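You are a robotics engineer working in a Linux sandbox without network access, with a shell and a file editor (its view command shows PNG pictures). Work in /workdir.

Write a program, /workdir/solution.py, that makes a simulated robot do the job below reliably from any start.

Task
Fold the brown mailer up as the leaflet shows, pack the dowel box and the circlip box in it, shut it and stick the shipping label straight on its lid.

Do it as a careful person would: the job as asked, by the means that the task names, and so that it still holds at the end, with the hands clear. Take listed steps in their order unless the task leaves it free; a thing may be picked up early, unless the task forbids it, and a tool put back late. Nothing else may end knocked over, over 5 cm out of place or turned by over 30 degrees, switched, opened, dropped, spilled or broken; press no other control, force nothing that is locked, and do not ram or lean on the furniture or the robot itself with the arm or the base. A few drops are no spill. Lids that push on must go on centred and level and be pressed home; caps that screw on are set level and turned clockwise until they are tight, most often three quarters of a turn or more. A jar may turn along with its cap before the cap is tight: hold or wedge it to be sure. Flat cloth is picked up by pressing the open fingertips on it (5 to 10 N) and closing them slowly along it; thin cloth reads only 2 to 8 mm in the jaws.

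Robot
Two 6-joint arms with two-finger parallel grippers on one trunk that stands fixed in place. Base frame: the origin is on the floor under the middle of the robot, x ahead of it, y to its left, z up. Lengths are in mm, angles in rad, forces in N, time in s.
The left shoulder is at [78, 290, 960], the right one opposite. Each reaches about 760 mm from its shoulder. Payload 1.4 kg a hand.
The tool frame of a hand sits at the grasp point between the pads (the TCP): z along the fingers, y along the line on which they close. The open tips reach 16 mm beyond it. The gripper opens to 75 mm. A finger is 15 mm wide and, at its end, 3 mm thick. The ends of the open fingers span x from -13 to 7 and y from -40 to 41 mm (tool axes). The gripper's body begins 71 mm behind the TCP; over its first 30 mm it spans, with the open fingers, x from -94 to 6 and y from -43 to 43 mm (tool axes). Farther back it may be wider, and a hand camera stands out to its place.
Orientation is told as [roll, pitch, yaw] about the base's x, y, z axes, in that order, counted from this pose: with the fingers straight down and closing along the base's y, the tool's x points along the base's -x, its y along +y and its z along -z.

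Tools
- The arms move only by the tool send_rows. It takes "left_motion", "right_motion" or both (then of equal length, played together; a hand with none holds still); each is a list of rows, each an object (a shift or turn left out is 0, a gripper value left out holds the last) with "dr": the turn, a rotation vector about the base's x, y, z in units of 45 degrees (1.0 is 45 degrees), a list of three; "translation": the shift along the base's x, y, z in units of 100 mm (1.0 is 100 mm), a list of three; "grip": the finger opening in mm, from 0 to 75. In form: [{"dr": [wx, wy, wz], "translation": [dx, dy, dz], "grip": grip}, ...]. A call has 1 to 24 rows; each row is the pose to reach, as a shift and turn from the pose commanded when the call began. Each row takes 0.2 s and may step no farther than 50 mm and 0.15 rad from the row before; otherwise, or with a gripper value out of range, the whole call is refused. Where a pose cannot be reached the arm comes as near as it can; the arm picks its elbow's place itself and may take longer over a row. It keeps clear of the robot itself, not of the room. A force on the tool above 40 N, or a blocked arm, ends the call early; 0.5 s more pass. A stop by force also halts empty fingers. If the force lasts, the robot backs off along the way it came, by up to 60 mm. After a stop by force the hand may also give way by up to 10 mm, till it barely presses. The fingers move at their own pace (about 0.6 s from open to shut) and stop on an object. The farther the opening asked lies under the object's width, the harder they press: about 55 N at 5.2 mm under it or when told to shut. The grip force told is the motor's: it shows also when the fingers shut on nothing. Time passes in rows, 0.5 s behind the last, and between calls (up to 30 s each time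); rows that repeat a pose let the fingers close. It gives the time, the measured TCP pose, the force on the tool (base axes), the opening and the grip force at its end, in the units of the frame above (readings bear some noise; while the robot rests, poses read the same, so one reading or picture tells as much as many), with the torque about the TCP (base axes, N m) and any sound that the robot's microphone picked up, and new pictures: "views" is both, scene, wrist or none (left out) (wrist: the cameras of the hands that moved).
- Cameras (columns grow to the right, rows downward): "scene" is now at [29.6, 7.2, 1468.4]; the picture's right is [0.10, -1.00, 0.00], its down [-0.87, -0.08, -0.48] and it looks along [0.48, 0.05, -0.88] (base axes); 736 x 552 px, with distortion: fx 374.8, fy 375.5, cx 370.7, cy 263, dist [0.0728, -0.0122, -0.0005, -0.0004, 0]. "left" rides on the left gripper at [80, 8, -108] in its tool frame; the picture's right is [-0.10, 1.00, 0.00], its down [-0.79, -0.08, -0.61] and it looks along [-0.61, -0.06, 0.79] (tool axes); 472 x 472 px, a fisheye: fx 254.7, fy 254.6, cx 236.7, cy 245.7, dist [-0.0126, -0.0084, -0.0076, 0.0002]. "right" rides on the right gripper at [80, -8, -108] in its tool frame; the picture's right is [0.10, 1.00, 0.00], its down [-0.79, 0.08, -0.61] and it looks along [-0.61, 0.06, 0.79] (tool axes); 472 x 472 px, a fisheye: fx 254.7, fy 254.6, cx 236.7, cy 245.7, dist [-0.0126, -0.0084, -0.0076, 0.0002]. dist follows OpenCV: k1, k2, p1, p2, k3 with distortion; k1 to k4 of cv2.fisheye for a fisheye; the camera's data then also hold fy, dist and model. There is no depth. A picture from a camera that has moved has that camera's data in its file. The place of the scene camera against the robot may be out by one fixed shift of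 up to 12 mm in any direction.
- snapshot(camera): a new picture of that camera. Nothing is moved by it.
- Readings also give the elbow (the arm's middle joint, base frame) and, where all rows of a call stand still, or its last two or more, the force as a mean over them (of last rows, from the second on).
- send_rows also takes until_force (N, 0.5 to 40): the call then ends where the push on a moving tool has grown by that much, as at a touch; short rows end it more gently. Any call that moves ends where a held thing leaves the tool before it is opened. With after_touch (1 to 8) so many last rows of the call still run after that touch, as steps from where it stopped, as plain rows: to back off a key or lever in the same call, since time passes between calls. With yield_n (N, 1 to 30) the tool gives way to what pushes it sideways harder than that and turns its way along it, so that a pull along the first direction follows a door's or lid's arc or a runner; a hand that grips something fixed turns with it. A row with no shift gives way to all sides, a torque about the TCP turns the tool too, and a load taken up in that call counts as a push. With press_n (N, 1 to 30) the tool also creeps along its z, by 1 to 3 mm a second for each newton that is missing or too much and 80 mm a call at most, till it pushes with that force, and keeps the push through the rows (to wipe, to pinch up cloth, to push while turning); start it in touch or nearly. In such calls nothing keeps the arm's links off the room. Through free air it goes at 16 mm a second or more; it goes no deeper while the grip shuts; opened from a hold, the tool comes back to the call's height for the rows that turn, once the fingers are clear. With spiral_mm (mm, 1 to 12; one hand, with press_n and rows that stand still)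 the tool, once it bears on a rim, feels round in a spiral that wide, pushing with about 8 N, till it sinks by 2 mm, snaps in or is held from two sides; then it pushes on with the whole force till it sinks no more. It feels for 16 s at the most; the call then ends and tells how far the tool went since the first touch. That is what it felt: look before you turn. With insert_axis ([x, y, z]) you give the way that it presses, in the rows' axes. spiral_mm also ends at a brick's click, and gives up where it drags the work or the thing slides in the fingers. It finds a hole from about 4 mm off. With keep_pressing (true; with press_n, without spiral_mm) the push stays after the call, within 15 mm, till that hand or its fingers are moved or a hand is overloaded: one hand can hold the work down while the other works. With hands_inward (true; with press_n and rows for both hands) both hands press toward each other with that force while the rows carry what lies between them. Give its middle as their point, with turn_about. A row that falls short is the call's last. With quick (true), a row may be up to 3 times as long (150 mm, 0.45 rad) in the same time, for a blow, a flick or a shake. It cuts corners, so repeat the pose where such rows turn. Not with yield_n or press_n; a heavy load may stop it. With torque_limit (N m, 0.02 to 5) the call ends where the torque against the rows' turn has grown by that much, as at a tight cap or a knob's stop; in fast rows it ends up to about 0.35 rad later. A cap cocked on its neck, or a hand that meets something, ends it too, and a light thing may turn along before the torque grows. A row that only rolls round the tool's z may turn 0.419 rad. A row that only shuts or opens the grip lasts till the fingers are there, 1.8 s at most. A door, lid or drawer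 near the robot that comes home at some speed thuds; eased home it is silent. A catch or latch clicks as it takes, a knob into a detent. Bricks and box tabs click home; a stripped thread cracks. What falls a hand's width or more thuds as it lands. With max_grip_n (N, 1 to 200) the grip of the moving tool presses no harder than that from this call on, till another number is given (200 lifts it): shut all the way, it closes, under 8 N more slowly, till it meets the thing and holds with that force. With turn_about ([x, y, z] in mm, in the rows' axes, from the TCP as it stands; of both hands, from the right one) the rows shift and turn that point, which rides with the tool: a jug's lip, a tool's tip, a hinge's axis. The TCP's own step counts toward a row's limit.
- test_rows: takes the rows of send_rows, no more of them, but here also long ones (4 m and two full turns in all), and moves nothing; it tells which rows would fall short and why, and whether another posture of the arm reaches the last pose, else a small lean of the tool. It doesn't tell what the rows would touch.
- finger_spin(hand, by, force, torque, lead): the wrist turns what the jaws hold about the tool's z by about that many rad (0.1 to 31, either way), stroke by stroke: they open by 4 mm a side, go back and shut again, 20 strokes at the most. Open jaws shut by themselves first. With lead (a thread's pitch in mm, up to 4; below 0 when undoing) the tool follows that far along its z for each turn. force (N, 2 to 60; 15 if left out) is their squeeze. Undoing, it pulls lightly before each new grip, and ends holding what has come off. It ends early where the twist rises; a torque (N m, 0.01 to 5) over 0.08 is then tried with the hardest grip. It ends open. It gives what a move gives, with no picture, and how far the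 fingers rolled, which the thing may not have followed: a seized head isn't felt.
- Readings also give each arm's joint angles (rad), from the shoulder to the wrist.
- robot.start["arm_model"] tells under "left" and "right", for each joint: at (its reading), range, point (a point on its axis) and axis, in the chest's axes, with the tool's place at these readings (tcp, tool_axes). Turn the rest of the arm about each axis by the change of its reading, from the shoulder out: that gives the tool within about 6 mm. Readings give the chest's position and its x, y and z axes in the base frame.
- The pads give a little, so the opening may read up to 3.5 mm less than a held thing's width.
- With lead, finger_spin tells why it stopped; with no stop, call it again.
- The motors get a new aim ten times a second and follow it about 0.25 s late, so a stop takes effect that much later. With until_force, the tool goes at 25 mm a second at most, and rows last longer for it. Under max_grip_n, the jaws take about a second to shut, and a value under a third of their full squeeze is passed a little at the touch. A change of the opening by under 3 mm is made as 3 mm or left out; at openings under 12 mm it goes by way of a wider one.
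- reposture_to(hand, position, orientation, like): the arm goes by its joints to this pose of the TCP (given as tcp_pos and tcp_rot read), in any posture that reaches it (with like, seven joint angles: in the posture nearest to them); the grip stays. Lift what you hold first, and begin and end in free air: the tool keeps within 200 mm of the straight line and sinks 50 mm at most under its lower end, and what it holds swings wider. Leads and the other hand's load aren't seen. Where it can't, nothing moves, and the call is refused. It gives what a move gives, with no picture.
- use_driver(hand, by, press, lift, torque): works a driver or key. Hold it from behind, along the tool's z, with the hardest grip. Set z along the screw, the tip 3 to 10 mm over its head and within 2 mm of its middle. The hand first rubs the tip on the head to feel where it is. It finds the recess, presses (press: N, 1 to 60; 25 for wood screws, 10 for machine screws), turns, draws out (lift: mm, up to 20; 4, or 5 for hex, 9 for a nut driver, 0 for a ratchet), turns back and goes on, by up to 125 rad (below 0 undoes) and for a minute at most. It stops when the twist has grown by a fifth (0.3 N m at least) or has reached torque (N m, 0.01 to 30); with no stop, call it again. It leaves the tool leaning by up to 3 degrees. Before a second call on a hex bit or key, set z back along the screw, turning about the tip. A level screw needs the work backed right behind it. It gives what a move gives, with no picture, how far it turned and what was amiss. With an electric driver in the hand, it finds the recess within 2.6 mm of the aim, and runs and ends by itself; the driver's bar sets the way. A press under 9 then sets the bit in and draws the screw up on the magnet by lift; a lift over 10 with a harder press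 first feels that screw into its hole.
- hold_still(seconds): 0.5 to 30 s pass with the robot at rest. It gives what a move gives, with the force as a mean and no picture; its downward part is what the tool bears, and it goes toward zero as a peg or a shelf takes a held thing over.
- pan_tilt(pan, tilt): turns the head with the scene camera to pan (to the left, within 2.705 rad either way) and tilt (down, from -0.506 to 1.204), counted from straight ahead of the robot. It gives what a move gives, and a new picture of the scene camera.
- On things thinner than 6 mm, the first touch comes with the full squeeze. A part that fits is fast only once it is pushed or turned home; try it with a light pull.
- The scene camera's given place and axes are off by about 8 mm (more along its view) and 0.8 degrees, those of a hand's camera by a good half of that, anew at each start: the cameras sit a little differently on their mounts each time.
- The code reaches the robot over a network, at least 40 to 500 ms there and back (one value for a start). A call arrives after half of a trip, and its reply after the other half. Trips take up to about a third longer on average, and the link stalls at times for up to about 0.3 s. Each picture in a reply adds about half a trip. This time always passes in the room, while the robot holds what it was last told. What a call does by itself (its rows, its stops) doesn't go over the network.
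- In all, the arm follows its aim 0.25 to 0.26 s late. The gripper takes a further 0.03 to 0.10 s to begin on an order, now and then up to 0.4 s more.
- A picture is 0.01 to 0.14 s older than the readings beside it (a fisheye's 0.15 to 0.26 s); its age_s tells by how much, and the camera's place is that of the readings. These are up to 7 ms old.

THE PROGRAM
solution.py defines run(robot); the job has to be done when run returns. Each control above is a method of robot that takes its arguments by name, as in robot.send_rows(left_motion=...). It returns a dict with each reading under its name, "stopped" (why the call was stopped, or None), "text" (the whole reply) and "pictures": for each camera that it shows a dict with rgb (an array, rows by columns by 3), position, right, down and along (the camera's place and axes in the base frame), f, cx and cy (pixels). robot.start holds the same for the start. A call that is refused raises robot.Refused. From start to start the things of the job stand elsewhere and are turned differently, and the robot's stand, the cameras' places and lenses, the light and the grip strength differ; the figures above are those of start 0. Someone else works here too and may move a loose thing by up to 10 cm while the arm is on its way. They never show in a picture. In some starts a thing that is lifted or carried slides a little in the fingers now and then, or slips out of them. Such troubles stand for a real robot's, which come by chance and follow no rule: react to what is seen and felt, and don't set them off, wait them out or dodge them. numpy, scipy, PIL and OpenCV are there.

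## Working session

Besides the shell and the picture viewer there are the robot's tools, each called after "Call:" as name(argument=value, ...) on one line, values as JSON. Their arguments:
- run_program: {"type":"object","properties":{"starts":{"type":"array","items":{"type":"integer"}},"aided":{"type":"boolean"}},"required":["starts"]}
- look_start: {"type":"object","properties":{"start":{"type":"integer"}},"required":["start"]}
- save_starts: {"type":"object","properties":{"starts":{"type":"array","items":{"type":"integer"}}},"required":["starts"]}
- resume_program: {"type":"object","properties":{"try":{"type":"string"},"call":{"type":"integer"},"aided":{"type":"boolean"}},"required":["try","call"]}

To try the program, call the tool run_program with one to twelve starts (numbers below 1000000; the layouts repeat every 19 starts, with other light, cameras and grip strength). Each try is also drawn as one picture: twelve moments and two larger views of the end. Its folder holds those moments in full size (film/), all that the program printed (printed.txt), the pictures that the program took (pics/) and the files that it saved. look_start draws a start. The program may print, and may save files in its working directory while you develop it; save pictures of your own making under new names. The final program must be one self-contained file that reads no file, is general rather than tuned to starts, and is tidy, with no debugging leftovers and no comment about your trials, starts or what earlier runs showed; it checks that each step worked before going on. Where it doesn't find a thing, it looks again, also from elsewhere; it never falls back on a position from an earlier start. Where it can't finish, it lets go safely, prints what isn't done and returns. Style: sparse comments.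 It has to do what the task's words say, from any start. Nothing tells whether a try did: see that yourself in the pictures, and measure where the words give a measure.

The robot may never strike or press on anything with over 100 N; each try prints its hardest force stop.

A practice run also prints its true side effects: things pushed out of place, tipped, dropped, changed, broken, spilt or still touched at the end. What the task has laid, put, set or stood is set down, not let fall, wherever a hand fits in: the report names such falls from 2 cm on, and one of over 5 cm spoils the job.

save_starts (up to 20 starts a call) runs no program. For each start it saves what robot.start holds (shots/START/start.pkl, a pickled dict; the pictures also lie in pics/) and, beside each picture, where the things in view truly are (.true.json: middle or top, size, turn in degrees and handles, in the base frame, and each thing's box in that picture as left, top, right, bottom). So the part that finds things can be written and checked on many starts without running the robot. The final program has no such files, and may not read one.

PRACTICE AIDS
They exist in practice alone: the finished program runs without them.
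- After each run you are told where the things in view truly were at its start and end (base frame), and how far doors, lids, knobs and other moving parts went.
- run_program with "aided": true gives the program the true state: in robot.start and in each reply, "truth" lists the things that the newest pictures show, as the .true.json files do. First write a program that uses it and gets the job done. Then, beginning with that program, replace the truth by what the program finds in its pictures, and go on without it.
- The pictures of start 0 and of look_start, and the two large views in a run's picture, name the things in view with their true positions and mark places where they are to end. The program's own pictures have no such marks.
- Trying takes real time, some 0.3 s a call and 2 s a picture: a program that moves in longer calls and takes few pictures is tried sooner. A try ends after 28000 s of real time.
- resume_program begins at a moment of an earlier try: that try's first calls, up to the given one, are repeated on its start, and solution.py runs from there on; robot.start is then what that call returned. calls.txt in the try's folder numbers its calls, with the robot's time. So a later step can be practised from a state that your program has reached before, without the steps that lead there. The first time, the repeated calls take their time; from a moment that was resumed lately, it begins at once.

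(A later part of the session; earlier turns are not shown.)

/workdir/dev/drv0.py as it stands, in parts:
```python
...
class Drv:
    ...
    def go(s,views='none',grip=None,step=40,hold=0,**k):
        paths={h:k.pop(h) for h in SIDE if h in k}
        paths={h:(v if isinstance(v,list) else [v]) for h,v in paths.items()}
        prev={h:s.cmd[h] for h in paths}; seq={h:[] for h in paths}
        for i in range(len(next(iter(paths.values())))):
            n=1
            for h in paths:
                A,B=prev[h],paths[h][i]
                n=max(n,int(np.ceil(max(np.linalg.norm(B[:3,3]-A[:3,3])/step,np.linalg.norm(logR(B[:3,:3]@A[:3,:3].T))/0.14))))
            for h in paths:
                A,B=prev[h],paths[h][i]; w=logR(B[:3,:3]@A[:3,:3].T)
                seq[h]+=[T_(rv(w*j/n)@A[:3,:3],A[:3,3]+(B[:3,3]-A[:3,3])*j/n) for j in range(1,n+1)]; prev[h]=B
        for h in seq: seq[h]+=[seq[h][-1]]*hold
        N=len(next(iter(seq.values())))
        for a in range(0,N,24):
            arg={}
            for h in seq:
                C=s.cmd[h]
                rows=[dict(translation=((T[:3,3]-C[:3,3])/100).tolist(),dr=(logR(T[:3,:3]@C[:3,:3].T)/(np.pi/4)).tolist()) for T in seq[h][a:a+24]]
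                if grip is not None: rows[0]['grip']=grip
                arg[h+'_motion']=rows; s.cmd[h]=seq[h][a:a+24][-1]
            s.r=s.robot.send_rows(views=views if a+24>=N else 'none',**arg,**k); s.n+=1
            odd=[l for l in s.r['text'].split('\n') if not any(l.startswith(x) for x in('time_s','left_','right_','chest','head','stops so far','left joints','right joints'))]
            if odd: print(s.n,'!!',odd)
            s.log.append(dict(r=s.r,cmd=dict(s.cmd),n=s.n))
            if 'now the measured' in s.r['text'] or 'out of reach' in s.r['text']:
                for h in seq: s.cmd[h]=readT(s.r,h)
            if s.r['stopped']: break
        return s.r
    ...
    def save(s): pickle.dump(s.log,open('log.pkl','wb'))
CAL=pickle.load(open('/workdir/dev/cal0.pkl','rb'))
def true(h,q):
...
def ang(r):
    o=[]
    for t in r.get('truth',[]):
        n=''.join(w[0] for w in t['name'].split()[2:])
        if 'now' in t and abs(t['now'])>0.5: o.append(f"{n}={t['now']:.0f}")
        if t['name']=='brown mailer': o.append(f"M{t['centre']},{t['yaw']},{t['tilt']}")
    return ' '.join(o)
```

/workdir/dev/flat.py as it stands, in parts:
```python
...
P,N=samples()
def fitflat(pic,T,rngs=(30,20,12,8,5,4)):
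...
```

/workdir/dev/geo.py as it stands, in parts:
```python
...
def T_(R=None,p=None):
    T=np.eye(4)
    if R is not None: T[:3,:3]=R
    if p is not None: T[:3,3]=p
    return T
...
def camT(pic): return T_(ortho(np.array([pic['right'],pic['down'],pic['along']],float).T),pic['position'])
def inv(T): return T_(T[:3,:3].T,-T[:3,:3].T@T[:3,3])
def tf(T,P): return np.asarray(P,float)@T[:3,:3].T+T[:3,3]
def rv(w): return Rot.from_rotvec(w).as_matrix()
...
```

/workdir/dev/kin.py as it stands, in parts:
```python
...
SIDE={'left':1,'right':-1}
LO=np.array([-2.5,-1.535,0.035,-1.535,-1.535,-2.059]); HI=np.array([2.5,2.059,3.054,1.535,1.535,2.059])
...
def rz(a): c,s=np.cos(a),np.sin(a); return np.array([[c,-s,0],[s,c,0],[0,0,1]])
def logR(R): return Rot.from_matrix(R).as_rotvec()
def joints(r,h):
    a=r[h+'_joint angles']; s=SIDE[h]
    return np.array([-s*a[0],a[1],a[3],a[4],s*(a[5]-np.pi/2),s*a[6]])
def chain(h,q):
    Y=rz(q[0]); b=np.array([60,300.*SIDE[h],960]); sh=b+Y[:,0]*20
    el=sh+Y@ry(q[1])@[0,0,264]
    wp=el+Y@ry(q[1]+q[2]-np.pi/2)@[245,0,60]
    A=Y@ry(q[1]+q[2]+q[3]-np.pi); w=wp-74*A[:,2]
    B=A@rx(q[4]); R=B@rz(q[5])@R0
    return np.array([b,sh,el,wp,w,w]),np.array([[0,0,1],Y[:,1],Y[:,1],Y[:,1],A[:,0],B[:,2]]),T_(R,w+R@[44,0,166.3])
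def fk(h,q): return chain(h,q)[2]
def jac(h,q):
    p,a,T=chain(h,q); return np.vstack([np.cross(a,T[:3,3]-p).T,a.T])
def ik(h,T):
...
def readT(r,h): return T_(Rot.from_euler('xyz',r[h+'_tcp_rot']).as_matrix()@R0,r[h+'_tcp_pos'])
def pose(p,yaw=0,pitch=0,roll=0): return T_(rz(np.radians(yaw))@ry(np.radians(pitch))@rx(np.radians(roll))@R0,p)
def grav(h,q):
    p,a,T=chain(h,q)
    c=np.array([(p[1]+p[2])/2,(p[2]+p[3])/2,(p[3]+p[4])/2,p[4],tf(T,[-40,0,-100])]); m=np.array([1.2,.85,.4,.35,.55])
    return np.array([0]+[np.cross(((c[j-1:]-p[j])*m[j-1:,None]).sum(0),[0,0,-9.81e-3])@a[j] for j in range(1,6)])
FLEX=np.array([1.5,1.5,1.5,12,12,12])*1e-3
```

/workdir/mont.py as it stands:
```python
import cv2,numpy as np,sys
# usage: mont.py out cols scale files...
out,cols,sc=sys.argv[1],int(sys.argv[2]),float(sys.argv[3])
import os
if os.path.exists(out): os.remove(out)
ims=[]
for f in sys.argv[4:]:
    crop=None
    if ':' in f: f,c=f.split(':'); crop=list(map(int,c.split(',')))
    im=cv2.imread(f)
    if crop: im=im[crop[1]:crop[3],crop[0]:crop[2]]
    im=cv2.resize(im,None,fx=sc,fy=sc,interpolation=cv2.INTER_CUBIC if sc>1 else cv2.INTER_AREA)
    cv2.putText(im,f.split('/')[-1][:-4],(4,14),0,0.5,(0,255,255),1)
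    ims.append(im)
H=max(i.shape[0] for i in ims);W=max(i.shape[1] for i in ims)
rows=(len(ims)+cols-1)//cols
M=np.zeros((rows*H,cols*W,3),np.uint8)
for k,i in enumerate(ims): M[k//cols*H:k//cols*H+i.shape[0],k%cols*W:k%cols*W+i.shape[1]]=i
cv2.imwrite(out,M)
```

```bash
cd /workdir && cat > dev/arm.py <<'E'
from kin import *
import pickle,glob,os,re
np.set_printoptions(precision=1,suppress=True,linewidth=220)
KP=np.array([80,80,80,12,10,10.])
TIP=np.array([0,0,16.]); CA=np.array([7,0,16.])
OTHER={'left':'right','right':'left'}
def vec(*a): return np.array(a,float)
def sind(a): return np.sin(np.radians(a))
def cosd(a): return np.cos(np.radians(a))
class Arms:
    def __init__(s,robot):
        s.robot=robot; s.r=robot.start; s.cmd={h:readT(s.r,h) for h in SIDE}; s.log=[]; s.n=0; s.A={}
        s.cal=pickle.load(open('/workdir/dev/cal0.pkl','rb')); s.F=np.eye(4)
        if s.r['time_s']>0: s.restore()
    def key(s,r): return np.r_[r['left_joint angles'],r['right_joint angles'],r['time_s']*.002]
    def restore(s):
        best=(9,)
        for f in sorted(glob.glob('/workdir/runs/*/cmd.pkl'))[::-1][:40]:
            for k,c,n,F in pickle.load(open(f,'rb')):
                e=abs(k-s.key(s.r)).max()
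                if e<best[0]-1e-4: best=(e,c,n,F,f)
        e,s.cmd,s.n,s.F,f=best; print('restored',e,s.n,f)
    def note(s,r):
        s.n+=1; s.r={**s.r,**r}; s.r['pictures']=r.get('pictures',{})
        s.log.append(dict(r=s.r,cmd=dict(s.cmd),n=s.n,F=s.F))
        for t in r.get('truth',[]):
            if 'now' in t: s.A[''.join(w[0] for w in t['name'].split()[2:]) if t['name'].count(' ')>2 else 'lid']=t['now']
        odd=[l for l in r['text'].split('\n') if not l.startswith(('time_s','left_','right_','chest','head','stops so far','left joints','right joints'))]
        if odd and odd!=[''] and 'tcp' in r['text']: print(s.n,'!!',' | '.join(odd)[:260])
    def save(s):
        pickle.dump([(s.key(l['r']),l['cmd'],l['n'],l['F']) for l in s.log],open('cmd.pkl','wb'))
        pickle.dump([l for l in s.log if l['r']['pictures']],open('log.pkl','wb'))
    def snap(s,c): s.note(s.robot.snapshot(camera=c)); return s.r['pictures'][c]
    def true(s,h,q):
        c=s.cal[h]; return T_(None,c['base'])@fk(h,q+c['off']+FLEX*grav(h,q))
    def now(s,h): return s.true(h,joints(s.r,h))
    def aim(s,h,T,F=None,at=TIP):
        c=s.cal[h]; q=ik(h,T_(None,-c['base'])@T)
        assert q is not None,('unreach',h,T[:3,3])
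        dq=-c['off']-FLEX*grav(h,q)
        if F is not None: dq=dq+jac(h,q).T@np.r_[F,np.cross(T[:3,:3]@at,F)]/1000/KP
        q=q+dq
        if min((q-LO).min(),(HI-q).min())<0 or q[2]<.4: print('LIMIT',h,T[:3,3].round(),np.degrees(q).round())
        return fk(h,q)
    def place(s,p,ori,at=TIP): return s.F@T_(rz(np.pi/2))@pose(rz(-np.pi/2)@np.array(p,float),*ori)@T_(None,-np.array(at,float))
    def W(s,h,p,ori,at=TIP,F=None):
        return s.aim(h,s.place(p,ori,at),None if F is None else s.F[:3,:3]@np.array(F,float),np.array(at,float))
    def go(s,views='none',grip=None,step=40,hold=0,turn=.14,**k):
        paths={h:k.pop(h) for h in SIDE if h in k}
        paths={h:(v if isinstance(v,list) else [v]) for h,v in paths.items()}
        prev=dict(s.cmd); seq={h:[] for h in paths}; gs=[]
        M=len(next(iter(paths.values()))); grips=grip if isinstance(grip,list) else [grip]*M; g0=None
        for i in range(M):
            n=1
            for h in paths:
                A,B=prev[h],paths[h][i]
                n=max(n,int(np.ceil(max(np.linalg.norm(B[:3,3]-A[:3,3])/step,np.linalg.norm(logR(B[:3,:3]@A[:3,:3].T))/turn))))
            for h in paths:
                A,B=prev[h],paths[h][i]; w=logR(B[:3,:3]@A[:3,:3].T)
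                seq[h]+=[T_(rv(w*j/n)@A[:3,:3],A[:3,3]+(B[:3,3]-A[:3,3])*j/n) for j in range(1,n+1)]; prev[h]=B
            g=grips[i]; gs+=[g if g is None or g0 is None else g0+(g-g0)*j/n for j in range(1,n+1)]; g0=g
        for h in seq: seq[h]+=[seq[h][-1]]*hold
        gs+=[gs[-1]]*hold
        for a in range(0,len(gs),24):
            arg={}
            for h in seq:
                C=s.cmd[h]
                arg[h+'_motion']=[dict(translation=((T[:3,3]-C[:3,3])/100).tolist(),dr=(logR(T[:3,:3]@C[:3,:3].T)/(np.pi/4)).tolist(),**({} if g is None else {'grip':float(g)})) for T,g in zip(seq[h][a:a+24],gs[a:a+24])]
                s.cmd[h]=seq[h][a:a+24][-1]
            r=s.robot.send_rows(views=views if a+24>=len(gs) else 'none',**arg,**k)
            for h in seq:
                if 'now the measured' in r['text'] or h+' hand out of reach' in r['text']: s.cmd[h]=readT(r,h)
            s.note(r)
            if r['stopped']: break
        return s.r
    def route(s,h,T,z=900):
        A=s.cmd[h]; up=lambda X:T_(X[:3,:3],[X[0,3],X[1,3],max(X[2,3],z)])
        qa,qb=ik(h,up(A)),ik(h,up(T))
        mid=[up(fk(h,qa+(qb-qa)*t)) for t in np.linspace(0,1,max(2,int(abs(qb-qa).max()/.13)+2))]
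        return mid+[T]
    def travel(s,h,T,z=900,**k): return s.go(**{h:s.route(h,T,z)},**k)
    def truth(s,cam='scene'):
        if cam: s.snap(cam)
        for t in s.r['truth']:
            if t['name']=='brown mailer':
                s.F=T_(rz(np.radians(t['yaw'])),[*t['centre'][:2],740]); s.log[-1]['F']=s.F
        return s.F
    def rep(s,tag,h=None,at=TIP):
        o=f'{s.n} {tag}'
        if h: o+=f" p{tf(inv(s.F)@s.now(h),at)} f{s.F[:3,:3].T@s.r[h+'_force']} g{s.r[h+'_finger_gap']}"
        for t in s.r.get('truth',[]):
            if t['name']=='brown mailer': o+=f" M{t['centre'][0]:.0f},{t['centre'][1]:.0f},{t['centre'][2]:.0f},{t['yaw']:.0f},{t['tilt']}"
        print(o,' '.join(f'{k}={v:.0f}' for k,v in s.A.items() if abs(v)>1.5))
E
cat > dev/body.py <<'E'
from kin import *
from scipy.spatial import ConvexHull, cKDTree
def hullpts(V,step=6):
    V=np.array(V,float); out=[]
    for a,b,c in V[ConvexHull(V).simplices]:
        n=int(max(np.linalg.norm(a-b),np.linalg.norm(a-c),np.linalg.norm(b-c))/step)+1
        out+=[a+(b-a)*i/n+(c-a)*j/n for i in range(n+1) for j in range(n+1-i)]
    return np.unique(np.round(np.array(out)/2)*2,axis=0)
def boxp(x,y,z): return hullpts([(a,b,c) for a in x for b in y for c in z])
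FING=np.vstack([hullpts([(7,0,16),(-13,0,13),(7,3,16),(-13,3,13),(7,0,-9),(6,9,-9),(-33,0,-9),(-33,5,-9)],3),hullpts([(7,0,-9),(6,9,-9),(-33,0,-9),(-33,5,-9),(6,0,-52),(6,28,-52),(-94,0,-50),(-94,12,-50),(-40,28,-52)],4),boxp((6,-94),(0,33),(-52,-71))])
def cyl(a,b,r,step=8):
    a,b=np.array(a,float),np.array(b,float); d=b-a; u=np.cross(d,[.3,.5,.8]); u/=np.linalg.norm(u); v=np.cross(d,u); v/=np.linalg.norm(v)
    th=np.arange(0,6.28,step/r); ring=np.outer(np.cos(th),u)*r+np.outer(np.sin(th),v)*r
    return np.vstack([ring+a+d*t for t in np.linspace(0,1,int(np.linalg.norm(d)/step)+2)]+[ring*k+e for k in(.1,.5) for e in(a,b)])
BODY=np.vstack([boxp((6,-94),(-43,43),(-71,-85)),cyl((-44,0,-80),(-44,0,-195),30),cyl((-14,0,-120),(80,0,-120),6),boxp((70,102),(-20,20),(-100,-136))])
def handpts(g): return np.vstack([FING+[0,g/2,0],FING*[1,-1,1]-[0,g/2,0],BODY])
def cloud(h,T,g):
    q=ik(h,T); p,a,_=chain(h,q); x=a[4]
    return tf(T,handpts(g)),np.vstack([cyl(p[4]+x*30,p[4]+x*100,33),cyl(p[4]+x*60,p[3]+x*60,30),cyl(p[3]-a[3]*38,p[3]+a[3]*38,36),cyl(p[3],p[2]+(p[3]-p[2])*.1,36)])
def gap(A,B): return cKDTree(np.vstack(A)).query(np.vstack(B))[0].min()
E
cat > solution.py <<'E'
import sys; sys.path.insert(0,'/workdir/dev')
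from arm import *
import time
def run(robot):
    d=Arms(robot); t=time.time()
    d.go(left=pose([300,300,950]),right=pose([300,-330,950]),grip=75)
    d.truth(); h='left'; ori=(-90,-20,0)
    d.travel(h,d.W(h,[0,40,15],ori,CA))
    d.go(left=[d.W(h,[0,40,2],ori,CA),d.W(h,[0,40,3],ori,CA,[0,0,-10])],step=6,hold=1); d.rep('hold',h,CA)
    d.go(left=[d.W(h,[0,65,3],ori,CA,[0,4,-10])],step=6,hold=1,views='wrist'); d.rep('drag',h,CA)
    d.go(left=[d.W(h,[30,65,3],ori,CA,[4,0,-10])],step=6,hold=1,views='wrist'); d.rep('drag',h,CA)
    d.go(left=[d.W(h,[30,65,3],(-90+a,-20,0),CA,[0,0,-10]) for a in(8,16,24)],step=6,hold=1,views='wrist'); d.rep('turn',h,CA)
    d.go(left=[d.W(h,[30,65,3],(-90+a,-20,0),CA,[0,0,-10]) for a in(16,8,0,-8)],step=6,hold=1,views='wrist'); d.rep('turn',h,CA)
    d.go(left=[d.W(h,[30,65,3],ori,CA,[0,0,-10]),d.W(h,[30,65,20],ori,CA)],step=6,hold=1,views='wrist'); d.rep('off',h,CA)
    d.truth(None); ori=(-90,-30,0)
    d.go(left=d.W(h,[-45,-20,20],ori,CA))
    print(time.time()-t)
    TL=d.cmd['left']
    import body
    for ori in((90,0,0),(90,-30,0),(0,0,0),(90,-30,30)):
        d.travel('right',d.W('right',[200,0,30],ori))
        C=d.cmd['right']; Ts=[d.W('right',[200-10*i,0,30],ori) for i in range(1,25)]
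        r=robot.test_rows(right_motion=[dict(translation=((T[:3,3]-C[:3,3])/100).tolist(),dr=(logR(T[:3,:3]@C[:3,:3].T)/(np.pi/4)).tolist()) for T in Ts]); d.n+=1
        print(ori,r['text'][:300]); print([round(body.gap(body.cloud('left',TL,75),body.cloud('right',T,75))) for T in Ts])
    d.save(); print(time.time()-t)
E
```

```text
(no output)
```

Call:
run_program(starts=[0], aided=true)

```text
start 0: the program ran to its end; ended at 48 s after 18 calls; force stops 0; side effects: none; picture: runs/013_start0/film.png
truly, at the start (base frame, mm): brown mailer middle [323.0, 43.0, 741.0], turned -91.0 degrees; dowel box middle [564.0, -256.0, 748.0], turned -102.0 degrees; brown mailer inside top [327.0, 42.0, 743.0], turned -91.0 degrees; circlip box middle [464.0, -216.0, 749.0], turned -3.0 degrees; shipping label middle [511.0, 326.0, 815.0], turned -60.0 degrees; brown mailer left outer wall middle [325.0, 162.0, 741.0], turned to -0.0 degrees (shut 90.0, open 0.0); brown mailer left wall top middle [326.0, 195.0, 741.0], turned to 0.0 degrees (shut 90.0, open 0.0); brown mailer left front ear middle [242.0, 153.0, 741.0], turned to -0.0 degrees (shut 90.0, open 0.0); brown mailer left inner wall middle [326.0, 229.0, 741.0], turned to 0.0 degrees (shut 90.0, open 0.0); brown mailer left back ear middle [408.0, 150.0, 741.0], turned to 0.0 degrees (shut 90.0, open 0.0); brown mailer front wall middle [239.0, 44.0, 741.0], turned to 0.0 degrees (shut 90.0, open 0.0); brown mailer back wall middle [408.0, 41.0, 741.0], turned to -0.0 degrees (shut 90.0, open 0.0); brown mailer left lid wing middle [493.0, 139.0, 741.0], turned to 0.0 degrees (shut 90.0, open 0.0); brown mailer lid middle [491.0, 40.0, 741.0], turned to -0.0 degrees (shut 90.0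, open 0.0); brown mailer right front ear middle [238.0, -65.0, 741.0], turned to -0.0 degrees (shut 90.0, open 0.0); brown mailer right outer wall middle [321.0, -76.0, 741.0], turned to -0.0 degrees (shut 90.0, open 0.0)
truly, at the end (base frame, mm): brown mailer middle [337.0, 24.0, 742.0], turned -90.0 degrees; brown mailer inside top [341.0, 24.0, 743.0], turned -90.0 degrees; circlip box middle [464.0, -216.0, 749.0], turned -3.0 degrees; shipping label middle [511.0, 326.0, 815.0], turned -60.0 degrees; brown mailer left outer wall middle [338.0, 143.0, 742.0], turned to 0.0 degrees (shut 90.0, open 0.0); brown mailer front wall middle [253.0, 25.0, 742.0], turned to 0.1 degrees (shut 90.0, open 0.0); brown mailer left front ear middle [255.0, 133.0, 742.0], turned to 0.0 degrees (shut 90.0, open 0.0); brown mailer left wall top middle [338.0, 177.0, 742.0], turned to 0.0 degrees (shut 90.0, open 0.0); brown mailer back wall middle [422.0, 24.0, 742.0], turned to -0.0 degrees (shut 90.0, open 0.0); brown mailer left back ear middle [421.0, 133.0, 742.0], turned to 0.1 degrees (shut 90.0, open 0.0); brown mailer left inner wall middle [338.0, 211.0, 742.0], turned to 0.0 degrees (shut 90.0, open 0.0); brown mailer right inner wall middle [337.0, -162.0, 742.0], turned to -0.0 degrees (shut 90.0, open 0.0); brown mailer right wall top middle [337.0, -128.0, 742.0], turned to -0.0 degrees (shut 90.0, open 0.0); brown mailer right outer wall middle [337.0, -95.0, 742.0], turned to 0.0 degrees (shut 90.0, open 0.0); brown mailer right front ear middle [254.0, -84.0, 742.0], turned to 0.0 degrees (shut 90.0, open 0.0); brown mailer right back ear middle [420.0, -85.0, 742.0], turned to 0.1 degrees (shut 90.0, open 0.0)
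truly, parts that move: brown mailer left outer wall turns from 90 (shut) to 0 (open) degrees: -0 at the start, -0 to 0.1 on the way, 0 at the end; brown mailer left wall top turns from 90 (shut) to 0 (open) degrees: 0 at the start, 0 to 0 on the way, 0 at the end; brown mailer left front ear turns from 90 (shut) to 0 (open) degrees: -0 at the start, -0 to -0 on the way, 0 at the end; brown mailer left inner wall turns from 90 (shut) to 0 (open) degrees: 0 at the start, 0 to 0 on the way, 0 at the end; brown mailer left back ear turns from 90 (shut) to 0 (open) degrees: 0 at the start, 0 to 0.1 on the way, 0.1 at the end; brown mailer front wall turns from 90 (shut) to 0 (open) degrees: 0 at the start, 0 to 0.1 on the way, 0.1 at the end; brown mailer back wall turns from 90 (shut) to 0 (open) degrees: -0 at the start, -0 to -0 on the way, -0 at the end; brown mailer left lid wing turns from 90 (shut) to 0 (open) degrees: 0 at the start, 0 to 0.1 on the way, 0.1 at the end
4 hold p[-1.2 41.1  2.8] f[ 0.2 -0.8  8.8] g74.9 M323,43,741,-91,0 
5 drag p[-3.2 64.7  2.7] f[-0.2 -3.5  7.4] g74.9 M338,41,741,-91,0 
6 drag p[26.3 63.2  2.7] f[-5.1 -2.7  8.9] g74.9 M339,21,741,-91,0 
7 turn p[30.3 64.2  2.3] f[-1.3  0.1  7.2] g74.9 M340,20,741,-90,0 
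8 turn p[42.4 67.9  2.9] f[2.1 1.3 8.6] g74.9 M340,20,741,-90,0 
9 off p[30.5 61.5 15.5] f[ 1.2  1.9 -1.2] g74.9 M337,24,742,-90,0 
40.24541521072388
(90, 0, 0) right hand would fall short: row 12, 13, 14, 15, 16, 17, 18, 19, 20, 21, 22, 23, 24 (row 12: the arm would meet the other arm; short by 9.0 mm and 0.0 rad; no clear posture reaches the last pose from here)
[95, 85, 75, 64, 53, 42, 31, 21, 11, 3, 1, 0, 0, 0, 0, 0, 0, 0, 0, 0, 0, 0, 0, 0]
(90, -30, 0) right hand would fall short: row 22, 23, 24 (row 22: the arm would meet the other arm; short by 5.0 mm and 0.0 rad; no clear posture reaches the last pose from here; it does with the tool turned by [0.0, 0.227, 0.14] rad about the base axes)
[141, 131, 122, 112, 102, 93, 83, 73, 63, 54, 44, 35, 26, 17, 9, 1, 0, 0, 0, 0, 0, 0, 0, 0]
(0, 0, 0) right hand would fall short: row 21, 22, 23, 24 (row 21: the arm would meet the other arm; short by 10.0 mm and 0.0 rad; no clear posture reaches the last pose from here; it does with the tool turned by [0.192, 0.175, 0.0] rad about the base axes)
[126, 116, 106, 97, 87, 77, 67, 57, 47, 38, 28, 18, 8, 1, 1, 0, 0, 0, 0, 0, 0, 0, 0, 0]
17 !! right hand out of reach, approached as far as the arm can: row 19 (row 19: joint 4 at its end (1 is at the shoulder); short by 6.0 mm and 0.105 rad)
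(90, -30, 30) every row is in reach
[138, 128, 118, 109, 99, 90, 80, 71, 61, 52, 43, 34, 26, 21, 18, 16, 7, 1, 0, 0, 0, 0, 0, 0]
65.779221534729
```

```bash
cd /workdir && cat > solution.py <<'E'
import sys; sys.path.insert(0,'/workdir/dev')
from arm import *
import time
def run(robot):
    d=Arms(robot); t=time.time()
    d.go(left=pose([330,200,900],-60),right=pose([300,-330,950]),grip=75)
    d.truth(); h='left'
    for i,(pit,f) in enumerate(((0,8),(8,8),(-8,8),(3,16))):
        ori=(-60,pit,0); at=CA if pit<8 else vec(-3,0,14.5); s=(1,-1)[i%2]
        d.go(left=d.W(h,[0,40,12],ori,at))
        d.go(left=[d.W(h,[0,40,2],ori,at),d.W(h,[0,40,3],ori,at,[0,0,-f])],step=6,hold=1); d.rep(f'hold {pit} {f}',h,at)
        d.go(left=[d.W(h,[30*s,40,3],ori,at,[f*.5*s,0,-f])],step=6); d.rep('drag',h,at)
        d.go(left=[d.W(h,[30*s,40,3],(-60+a*s,pit,0),at,[0,0,-f]) for a in(5,10,15,20)],step=6); d.rep('turn',h,at)
        d.go(left=[d.W(h,[30*s,40,15],(-60+20*s,pit,0),at)],step=6); d.rep('off',h,at)
        d.truth(None)
    d.save(); print(time.time()-t)
E
```

```text
(no output)
```

Call:
run_program(starts=[0], aided=true)

```text
start 0: the program ran to its end; ended at 50 s after 22 calls; force stops 0; side effects: none; picture: runs/014_start0/film.png
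truly, at the start (base frame, mm): brown mailer middle [323.0, 43.0, 741.0], turned -91.0 degrees; dowel box middle [564.0, -256.0, 748.0], turned -102.0 degrees; brown mailer inside top [327.0, 42.0, 743.0], turned -91.0 degrees; circlip box middle [464.0, -216.0, 749.0], turned -3.0 degrees; shipping label middle [511.0, 326.0, 815.0], turned -60.0 degrees; brown mailer left outer wall middle [325.0, 162.0, 741.0], turned to -0.0 degrees (shut 90.0, open 0.0); brown mailer left wall top middle [326.0, 195.0, 741.0], turned to 0.0 degrees (shut 90.0, open 0.0); brown mailer left front ear middle [242.0, 153.0, 741.0], turned to -0.0 degrees (shut 90.0, open 0.0); brown mailer left inner wall middle [326.0, 229.0, 741.0], turned to 0.0 degrees (shut 90.0, open 0.0); brown mailer left back ear middle [408.0, 150.0, 741.0], turned to 0.0 degrees (shut 90.0, open 0.0); brown mailer front wall middle [239.0, 44.0, 741.0], turned to 0.0 degrees (shut 90.0, open 0.0); brown mailer back wall middle [408.0, 41.0, 741.0], turned to -0.0 degrees (shut 90.0, open 0.0); brown mailer left lid wing middle [493.0, 139.0, 741.0], turned to 0.0 degrees (shut 90.0, open 0.0); brown mailer lid middle [491.0, 40.0, 741.0], turned to -0.0 degrees (shut 90.0, open 0.0); brown mailer right front ear middle [238.0, -65.0, 741.0], turned to -0.0 degrees (shut 90.0, open 0.0); brown mailer right outer wall middle [321.0, -76.0, 741.0], turned to -0.0 degrees (shut 90.0, open 0.0)
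truly, at the end (base frame, mm): brown mailer middle [323.0, 39.0, 742.0], turned -91.0 degrees; dowel box middle [564.0, -256.0, 748.0], turned -102.0 degrees; brown mailer inside top [327.0, 39.0, 743.0], turned -91.0 degrees; circlip box middle [464.0, -216.0, 749.0], turned -3.0 degrees; shipping label middle [511.0, 326.0, 815.0], turned -60.0 degrees; brown mailer back wall middle [408.0, 38.0, 741.0], turned to 0.0 degrees (shut 90.0, open 0.0); brown mailer left back ear middle [407.0, 146.0, 742.0], turned to 0.1 degrees (shut 90.0, open 0.0); brown mailer left outer wall middle [324.0, 158.0, 742.0], turned to 0.0 degrees (shut 90.0, open 0.0); brown mailer front wall middle [239.0, 40.0, 742.0], turned to 0.1 degrees (shut 90.0, open 0.0); brown mailer right back ear middle [405.0, -71.0, 742.0], turned to 0.1 degrees (shut 90.0, open 0.0); brown mailer right outer wall middle [321.0, -80.0, 742.0], turned to 0.2 degrees (shut 90.0, open 0.0); brown mailer lid middle [490.0, 37.0, 742.0], turned to 0.0 degrees (shut 90.0, open 0.0); brown mailer left wall top middle [325.0, 191.0, 742.0], turned to -0.0 degrees (shut 90.0, open 0.0); brown mailer left front ear middle [241.0, 148.0, 742.0], turned to 0.0 degrees (shut 90.0, open 0.0); brown mailer right wall top middle [321.0, -114.0, 742.0], turned to -0.0 degrees (shut 90.0, open 0.0); brown mailer left lid wing middle [492.0, 136.0, 742.0], turned to 0.2 degrees (shut 90.0, open 0.0)
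truly, parts that move: brown mailer left outer wall turns from 90 (shut) to 0 (open) degrees: -0 at the start, -0 to -0 on the way, 0 at the end; brown mailer left wall top turns from 90 (shut) to 0 (open) degrees: 0 at the start, 0 to 0 on the way, -0 at the end; brown mailer left front ear turns from 90 (shut) to 0 (open) degrees: -0 at the start, -0 to -0 on the way, 0 at the end; brown mailer left inner wall turns from 90 (shut) to 0 (open) degrees: 0 at the start, 0 to 0 on the way, 0 at the end; brown mailer left back ear turns from 90 (shut) to 0 (open) degrees: 0 at the start, 0 to 0.1 on the way, 0.1 at the end; brown mailer front wall turns from 90 (shut) to 0 (open) degrees: 0 at the start, 0 to 0.1 on the way, 0.1 at the end; brown mailer back wall turns from 90 (shut) to 0 (open) degrees: -0 at the start, -0 to -0 on the way, 0 at the end; brown mailer left lid wing turns from 90 (shut) to 0 (open) degrees: 0 at the start, 0 to 0.2 on the way, 0.2 at the end
4 hold 0 8 p[-0.5 40.4  3.3] f[ 0.  -0.7  7.3] g74.9 M323,43,741,-91,0 
5 drag p[32.  38.4  2.7] f[-3.8 -0.8  6.5] g74.9 M322,20,741,-91,0 
6 turn p[30.  36.8  3. ] f[-1.1 -0.7  4.3] g74.9 M322,18,741,-90,0 
7 off p[29.2 36.5  9.2] f[-0.2  1.1 -0.1] g74.9 M322,18,742,-90,0 
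9 hold 8 8 p[ 2.5 41.1  4.3] f[-2.  -1.2  8. ] g74.9 M322,18,741,-90,0 
10 drag p[-25.3  44.    5. ] f[3.2 1.6 8.5] g74.9 M322,37,741,-90,0 
11 turn p[-21.3  43.8   5.3] f[1.8 1.1 7.2] g74.9 M322,38,741,-90,0 
12 off p[-31.  38.  10.] f[ 0.6 -0.2 -0.7] g74.9 M322,38,742,-91,0 
14 hold -8 8 p[ 1.2 39.4  2.6] f[1.  0.6 6.2] g74.9 M322,38,741,-91,0 
15 drag p[30.3 37.6  3.7] f[-1.6  0.4  6.6] g74.9 M321,19,742,-91,0 
16 turn p[23.7 33.   2.8] f[-0.5 -0.3  5.1] g74.9 M321,18,741,-90,0 
17 off p[30.2 37.4 11.7] f[ 1.3  1.5 -1. ] g74.9 M321,18,741,-90,0 
19 hold 3 16 p[ 0.4 40.7  2.2] f[-1.   0.1 14.5] g74.9 M321,18,741,-90,0 
20 drag p[-27.3  45.9   2.2] f[ 6.3  1.7 15. ] g74.9 M324,37,741,-90,0 
21 turn p[-17.7  46.7   2.1] f[ 2.3  2.2 13.8] g74.9 M324,37,741,-91,0 
22 off p[-32.3  37.2   9.3] f[-0.8 -0.5 -1.3] g74.9 M323,39,742,-91,0 
65.46269822120667
```

```bash
cd /workdir && cat > /tmp/t.py <<'E'
import sys; sys.path.insert(0,'/workdir/dev')
from arm import *
from flat import fitflat
class R: start=pickle.load(open('shots/0/start.pkl','rb'))
d=Arms(R)
print(d.cal['left'].keys())
log=pickle.load(open('runs/013_start0/log.pkl','rb'))
for l in log:
    r=l['r']
    if 'left' not in r['pictures']: continue
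    pic={k:(np.array(v,float) if isinstance(v,list) else v) for k,v in r['pictures']['left'].items()}
    M=inv(readT(r,'left'))@camT(pic)
    t=[t for t in r['truth'] if t['name']=='brown mailer'][0]; F=T_(rz(np.radians(t['yaw'])),[*t['centre'][:2],740])
    T=d.true('left',joints(r,'left'))
    C,_,n,res=fitflat(pic,inv(F)@T@M)
    H=C@inv(M); N=inv(F)@T
    print(l['n'],n,round(res,2),'seen',tf(H,CA),'read',tf(N,CA),'rot',np.degrees(logR(H[:3,:3]@N[:3,:3].T)),'fing',tf(H,CA+[0,37.5,0]),tf(H,CA-[0,37.5,0]))
E
python /tmp/t.py; python mont.py v/a.png 3 1 runs/013_start0/pics/00[578]_left.png
```

```text
dict_keys(['off', 'base', 'C'])
5 80 0.15 seen [ 0.4 47.1  2.9] read [-4.9 49.6  2.7] rot [-0.2 -0.2 -0.6] fing [ 0.8 84.6  2.9] [0.  9.6 3. ]
6 78 0.18 seen [ 7.1 47.1  2.4] read [ 4.6 46.9  2.7] rot [ 0.3  0.  -0.1] fing [ 7.1 84.6  2.3] [7.  9.6 2.5]
7 101 0.28 seen [11.3 49.2  2.3] read [ 8.4 46.6  2.3] rot [-0.2 -0.8 -1.3] fing [-1.7 84.4  2. ] [24.3 14.   2.6]
8 109 0.3 seen [26.3 48.2  3.9] read [20.6 50.1  2.9] rot [-0.1 -0.4 -0.5] fing [32.1 85.3  4.4] [20.5 11.2  3.5]
9 93 0.21 seen [16.4 45.4 14.1] read [12.6 46.9 15.5] rot [0. 0. 0.] fing [17.2 82.9 13.7] [15.6  7.9 14.5]
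```

View /workdir/v/a.png

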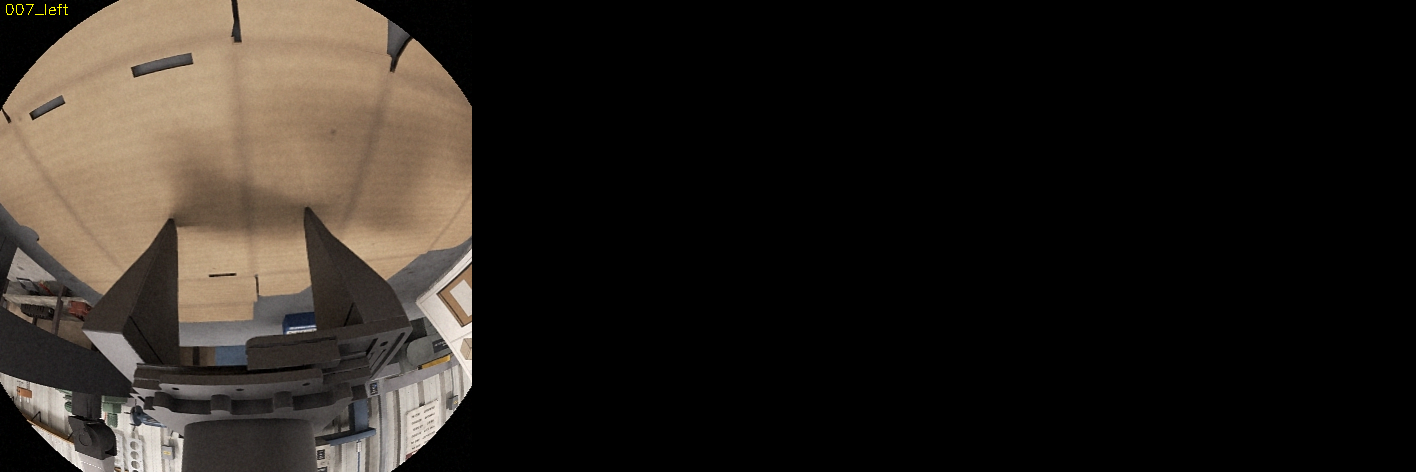

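```bash
cd /workdir
cat > solution.py <<'E'
import sys; sys.path.insert(0,'/workdir/dev')
from arm import *
import time
def drag(d,G,pts,f=6):
    F0=d.F; c=np.mean([pts[h] for h in pts],0)
    a=logR(G[:3,:3]@F0[:3,:3].T)[2]; p0,p1=tf(F0,c),tf(G,c); n=int(abs(a)/.1)+1
    at=lambda h,t:p0+(p1-p0)*t+rz(a*t)@(tf(F0,pts[h])-p0)
    P=lambda h,t,z,F=None:d.aim(h,pose(at(h,t)+[0,0,z],-60*SIDE[h],-20)@T_(None,-CA),F,CA)
    d.go(**{h:[P(h,0,40),P(h,0,10)] for h in pts},grip=0)
    d.go(**{h:[P(h,0,0),P(h,0,0,vec(0,0,-f))] for h in pts},step=7,hold=1)
    u=lambda h,t:(lambda v:v/np.linalg.norm(v))(at(h,t+.01)-at(h,t))
    d.go(**{h:[P(h,t,0,u(h,t)*f*.5+[0,0,-f]) for t in np.linspace(0,1,n+1)] for h in pts},step=12); d.rep('dragged','left',CA)
    d.go(**{h:[P(h,1,0,vec(0,0,-1)),P(h,1,25)] for h in pts},step=15); d.rep('off')
    d.truth(None)
def run(robot):
    d=Arms(robot); t=time.time()
    d.go(left=pose([330,250,900],-60,-20),right=pose([330,-200,900],60,-20),grip=0)
    d.truth()
    pts={'left':vec(-125,20,3),'right':vec(125,20,3)}
    drag(d,T_(rz(np.radians(-115)),[340,30,740]),pts)
    drag(d,T_(rz(np.radians(-90)),[355,20,740]),pts,4)
    drag(d,T_(rz(np.radians(-90)),[352,20,740]),pts,10)
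    d.go(left=pose([330,200,900],-80,-20),right=pose([400,-200,900],60,-10),grip=75)
    h='left'; ori=(-90,-30,0); p=vec(-40,-67,3)
    d.go(left=[d.W(h,p+[0,0,50],ori,CA),d.W(h,p+[0,0,10],ori,CA)])
    d.go(left=[d.W(h,p-[0,0,1],ori,CA),d.W(h,p,ori,CA,[0,0,-20])],step=7,hold=1); d.rep('hold',h,CA)
    d.truth(None)
    h='right'; ori=(70,0,8); at=vec(0,-37.5,16); e=vec(106,203.7,0); out=vec(.346,.938,0)
    d.go(right=[d.W(h,e+out*8+[0,0,60],ori,at),d.W(h,e+out*8+[0,0,6],ori,at)])
    d.go(right=[d.W(h,e+out*8,ori,at,[0,0,-3])]*2+[d.W(h,e,ori,at,-out*4+[0,0,-2.5])],step=5,hold=1,views='wrist'); d.rep('edge',h,at)
    def E(a):
        b=a*.65; return vec(106,54+61*cosd(a)+88.7*cosd(a+b),61*sind(a)+88.7*sind(a+b))
    for aa in((1,3,6,10),(15,20,25),(30,35,40),(45,50,55,60)):
        d.go(right=[d.W(h,E(a),(70,0,8+min(a,30)*.6),at,-out*2.5) for a in aa],step=7,views='wrist'); d.rep(f'up {aa[-1]}',h,at)
    d.snap('scene')
    d.save(); print(time.time()-t)
E
```

```text
(no output)
```

Call:
run_program(starts=[0], aided=true)

```text
start 0: the program crashed; ended at 35 s after 17 calls; force stops 0; side effects: mb mailer is still touched; mb mailer front is still touched; picture: runs/015_start0/film.png
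truly, at the start (base frame, mm): brown mailer middle [323.0, 43.0, 741.0], turned -91.0 degrees; dowel box middle [564.0, -256.0, 748.0], turned -102.0 degrees; brown mailer inside top [327.0, 42.0, 743.0], turned -91.0 degrees; circlip box middle [464.0, -216.0, 749.0], turned -3.0 degrees; shipping label middle [511.0, 326.0, 815.0], turned -60.0 degrees; brown mailer left outer wall middle [325.0, 162.0, 741.0], turned to -0.0 degrees (shut 90.0, open 0.0); brown mailer left wall top middle [326.0, 195.0, 741.0], turned to 0.0 degrees (shut 90.0, open 0.0); brown mailer left front ear middle [242.0, 153.0, 741.0], turned to -0.0 degrees (shut 90.0, open 0.0); brown mailer left inner wall middle [326.0, 229.0, 741.0], turned to 0.0 degrees (shut 90.0, open 0.0); brown mailer left back ear middle [408.0, 150.0, 741.0], turned to 0.0 degrees (shut 90.0, open 0.0); brown mailer front wall middle [239.0, 44.0, 741.0], turned to 0.0 degrees (shut 90.0, open 0.0); brown mailer back wall middle [408.0, 41.0, 741.0], turned to -0.0 degrees (shut 90.0, open 0.0); brown mailer left lid wing middle [493.0, 139.0, 741.0], turned to 0.0 degrees (shut 90.0, open 0.0); brown mailer lid middle [491.0, 40.0, 741.0], turned to -0.0 degrees (shut 90.0, open 0.0); brown mailer right front ear middle [238.0, -65.0, 741.0], turned to -0.0 degrees (shut 90.0, open 0.0); brown mailer right outer wall middle [321.0, -76.0, 741.0], turned to -0.0 degrees (shut 90.0, open 0.0)
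truly, at the end (base frame, mm): brown mailer middle [351.0, 20.0, 742.0], turned -93.0 degrees; dowel box middle [564.0, -256.0, 748.0], turned -102.0 degrees; brown mailer inside top [355.0, 20.0, 743.0], turned -93.0 degrees; circlip box middle [464.0, -216.0, 749.0], turned -3.0 degrees; shipping label middle [511.0, 326.0, 815.0], turned -60.0 degrees; brown mailer front wall middle [267.0, 24.0, 741.0], turned to -0.0 degrees (shut 90.0, open 0.0); brown mailer left front ear middle [273.0, 133.0, 742.0], turned to 0.0 degrees (shut 90.0, open 0.0); brown mailer left outer wall middle [356.0, 139.0, 742.0], turned to 0.0 degrees (shut 90.0, open 0.0); brown mailer left wall top middle [358.0, 173.0, 742.0], turned to 0.4 degrees (shut 90.0, open 0.0); brown mailer right front ear middle [263.0, -85.0, 742.0], turned to 0.0 degrees (shut 90.0, open 0.0); brown mailer back wall middle [435.0, 16.0, 742.0], turned to 0.0 degrees (shut 90.0, open 0.0); brown mailer left inner wall middle [359.0, 206.0, 742.0], turned to -0.0 degrees (shut 90.0, open 0.0); brown mailer left back ear middle [439.0, 125.0, 742.0], turned to 0.1 degrees (shut 90.0, open 0.0); brown mailer right inner wall middle [342.0, -166.0, 742.0], turned to -0.0 degrees (shut 90.0, open 0.0); brown mailer right outer wall middle [345.0, -99.0, 742.0], turned to -0.0 degrees (shut 90.0, open 0.0); brown mailer right wall top middle [344.0, -133.0, 742.0], turned to 0.4 degrees (shut 90.0, open 0.0)
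truly, parts that move: brown mailer left outer wall turns from 90 (shut) to 0 (open) degrees: -0 at the start, -0 to -0 on the way, 0 at the end; brown mailer left wall top turns from 90 (shut) to 0 (open) degrees: 0 at the start, 0 to 0.4 on the way, 0.4 at the end; brown mailer left front ear turns from 90 (shut) to 0 (open) degrees: -0 at the start, -0 to -0 on the way, 0 at the end; brown mailer left inner wall turns from 90 (shut) to 0 (open) degrees: 0 at the start, 0 to 0 on the way, -0 at the end; brown mailer left back ear turns from 90 (shut) to 0 (open) degrees: 0 at the start, 0 to 0.1 on the way, 0.1 at the end; brown mailer front wall turns from 90 (shut) to 0 (open) degrees: 0 at the start, 0 to 0.1 on the way, -0 at the end; brown mailer back wall turns from 90 (shut) to 0 (open) degrees: -0 at the start, -0 to -0 on the way, 0 at the end; brown mailer left lid wing turns from 90 (shut) to 0 (open) degrees: 0 at the start, 0 to 0 on the way, 0 at the end
5 dragged p[-98.7  77.    3.3] f[-1.9 -3.8  5.1] g0.0 M334,35,741,-107,0 
6 off M335,35,742,-108,0 
9 dragged p[-117.     7.3    3.1] f[-0.8  2.9  2.5] g0.0 M348,23,742,-97,0 
10 off M348,23,742,-97,0 
13 dragged p[-125.3    8.     2. ] f[-1.4  4.3  9.1] g0.0 M351,20,741,-93,0 
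14 off M351,20,742,-93,0 
17 hold p[-44.7 -65.4   1.6] f[-1.1  2.6 19.4] g74.9 M351,20,742,-93,0 
Traceback (most recent call last):
  File "solution.py", line 29, in run
    d.go(right=[d.W(h,e+out*8+[0,0,60],ori,at),d.W(h,e+out*8+[0,0,6],ori,at)])
                ~~~^^^^^^^^^^^^^^^^^^^^^^^^^^^
  File "/workdir/dev/arm.py", line 47, in W
    return s.aim(h,s.place(p,ori,at),None if F is None else s.F[:3,:3]@np.array(F,float),np.array(at,float))
           ~~~~~^^^^^^^^^^^^^^^^^^^^^^^^^^^^^^^^^^^^^^^^^^^^^^^^^^^^^^^^^^^^^^^^^^^^^^^^^^^^^^^^^^^^^^^^^^^^
  File "/workdir/dev/arm.py", line 39, in aim
    assert q is not None,('unreach',h,T[:3,3])
           ^^^^^^^^^^^^^
AssertionError: ('unreach', 'right', array([524.1, -86. , 821.1]))
```

```bash
cd /workdir && python - <<'E'
s=open('solution.py').read()
a=s.index('def run'); 
s=s[:a]+'''def run(robot):
    d=Arms(robot); t=time.time()
    try: body(d)
    finally: d.save(); print(time.time()-t)
def body(d):
    d.cmd['right']=readT(d.r,'right')
    d.truth(None)
    d.cmd['right']=pose([400,-200,900],60,-10); d.cmd['left']=d.W('left',vec(-40,-67,3),(-90,-30,0),CA,[0,0,-20])
    h='right'; pit=-25; ori=(70,pit,8); at=vec(7,-37.5,16); e=vec(106,203.7,0); out=vec(.346,.938,0)
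    d.go(right=[d.W(h,e+out*8+[0,0,60],ori,at),d.W(h,e+out*8+[0,0,6],ori,at)])
    d.go(right=[d.W(h,e+out*8,ori,at,[0,0,-3])]*2+[d.W(h,e,ori,at,-out*4+[0,0,-2.5])],step=5,hold=1,views='wrist'); d.rep('edge',h,at)
    def E(a):
        b=a*.65; return vec(106,54+61*cosd(a)+88.7*cosd(a+b),61*sind(a)+88.7*sind(a+b))
    for aa in((1,3,6,10),(15,20,25),(30,35,40),(45,50,55,60)):
        d.go(right=[d.W(h,E(a),(70,pit,8+min(a,30)*.6),at,-out*2.5) for a in aa],step=7,views='wrist'); d.rep(f'up {aa[-1]}',h,at)
    d.snap('scene')
'''
s=s.replace("    d=Arms(robot); t=time.time()\n    try","    Arms.restore=lambda s:setattr(s,'n',17)\n    d=Arms(robot); t=time.time()\n    try")
open('solution.py','w').write(s)
E
```

```text
(no output)
```

Call:
resume_program(try="015_start0", call=17, aided=true)

```text
start 0: the program crashed; ended at 35 s after 0 calls; force stops 0; side effects: mb mailer is still touched; mb mailer front is still touched; picture: runs/016_start0/film.png
truly, at the start (base frame, mm): brown mailer middle [323.0, 43.0, 741.0], turned -91.0 degrees; dowel box middle [564.0, -256.0, 748.0], turned -102.0 degrees; brown mailer inside top [327.0, 42.0, 743.0], turned -91.0 degrees; circlip box middle [464.0, -216.0, 749.0], turned -3.0 degrees; shipping label middle [511.0, 326.0, 815.0], turned -60.0 degrees; brown mailer left outer wall middle [325.0, 162.0, 741.0], turned to -0.0 degrees (shut 90.0, open 0.0); brown mailer left wall top middle [326.0, 195.0, 741.0], turned to 0.0 degrees (shut 90.0, open 0.0); brown mailer left front ear middle [242.0, 153.0, 741.0], turned to -0.0 degrees (shut 90.0, open 0.0); brown mailer left inner wall middle [326.0, 229.0, 741.0], turned to 0.0 degrees (shut 90.0, open 0.0); brown mailer left back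 ear middle [408.0, 150.0, 741.0], turned to 0.0 degrees (shut 90.0, open 0.0); brown mailer front wall middle [239.0, 44.0, 741.0], turned to 0.0 degrees (shut 90.0, open 0.0); brown mailer back wall middle [408.0, 41.0, 741.0], turned to -0.0 degrees (shut 90.0, open 0.0); brown mailer left lid wing middle [493.0, 139.0, 741.0], turned to 0.0 degrees (shut 90.0, open 0.0); brown mailer lid middle [491.0, 40.0, 741.0], turned to -0.0 degrees (shut 90.0, open 0.0); brown mailer right front ear middle [238.0, -65.0, 741.0], turned to -0.0 degrees (shut 90.0, open 0.0); brown mailer right outer wall middle [321.0, -76.0, 741.0], turned to -0.0 degrees (shut 90.0, open 0.0)
truly, at the end (base frame, mm): brown mailer middle [351.0, 20.0, 742.0], turned -93.0 degrees; dowel box middle [564.0, -256.0, 748.0], turned -102.0 degrees; brown mailer inside top [355.0, 20.0, 743.0], turned -93.0 degrees; circlip box middle [464.0, -216.0, 749.0], turned -3.0 degrees; shipping label middle [511.0, 326.0, 815.0], turned -60.0 degrees; brown mailer front wall middle [267.0, 24.0, 741.0], turned to -0.0 degrees (shut 90.0, open 0.0); brown mailer left front ear middle [273.0, 133.0, 742.0], turned to 0.0 degrees (shut 90.0, open 0.0); brown mailer left outer wall middle [356.0, 139.0, 742.0], turned to 0.0 degrees (shut 90.0, open 0.0); brown mailer left wall top middle [358.0, 173.0, 742.0], turned to 0.4 degrees (shut 90.0, open 0.0); brown mailer right front ear middle [263.0, -85.0, 742.0], turned to 0.0 degrees (shut 90.0, open 0.0); brown mailer back wall middle [435.0, 16.0, 742.0], turned to 0.0 degrees (shut 90.0, open 0.0); brown mailer left inner wall middle [359.0, 206.0, 742.0], turned to -0.0 degrees (shut 90.0, open 0.0); brown mailer left back ear middle [439.0, 125.0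, 742.0], turned to 0.1 degrees (shut 90.0, open 0.0); brown mailer right inner wall middle [342.0, -166.0, 742.0], turned to -0.0 degrees (shut 90.0, open 0.0); brown mailer right outer wall middle [345.0, -99.0, 742.0], turned to -0.0 degrees (shut 90.0, open 0.0); brown mailer right wall top middle [344.0, -133.0, 742.0], turned to 0.4 degrees (shut 90.0, open 0.0)
truly, parts that move: brown mailer left outer wall turns from 90 (shut) to 0 (open) degrees: -0 at the start, -0 to -0 on the way, 0 at the end; brown mailer left wall top turns from 90 (shut) to 0 (open) degrees: 0 at the start, 0 to 0.4 on the way, 0.4 at the end; brown mailer left front ear turns from 90 (shut) to 0 (open) degrees: -0 at the start, -0 to -0 on the way, 0 at the end; brown mailer left inner wall turns from 90 (shut) to 0 (open) degrees: 0 at the start, 0 to 0 on the way, -0 at the end; brown mailer left back ear turns from 90 (shut) to 0 (open) degrees: 0 at the start, 0 to 0.1 on the way, 0.1 at the end; brown mailer front wall turns from 90 (shut) to 0 (open) degrees: 0 at the start, 0 to 0.1 on the way, -0 at the end; brown mailer back wall turns from 90 (shut) to 0 (open) degrees: -0 at the start, -0 to -0 on the way, 0 at the end; brown mailer left lid wing turns from 90 (shut) to 0 (open) degrees: 0 at the start, 0 to 0 on the way, 0 at the end
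0.0004723072052001953
Traceback (most recent call last):
  File "solution.py", line 18, in run
    try: body(d)
         ~~~~^^^
  File "solution.py", line 22, in body
    d.truth(None)
    ~~~~~~~^^^^^^
  File "/workdir/dev/arm.py", line 86, in truth
    s.F=T_(rz(np.radians(t['yaw'])),[*t['centre'][:2],740]); s.log[-1]['F']=s.F
                                                             ~~~~~^^^^
IndexError: list index out of range
```

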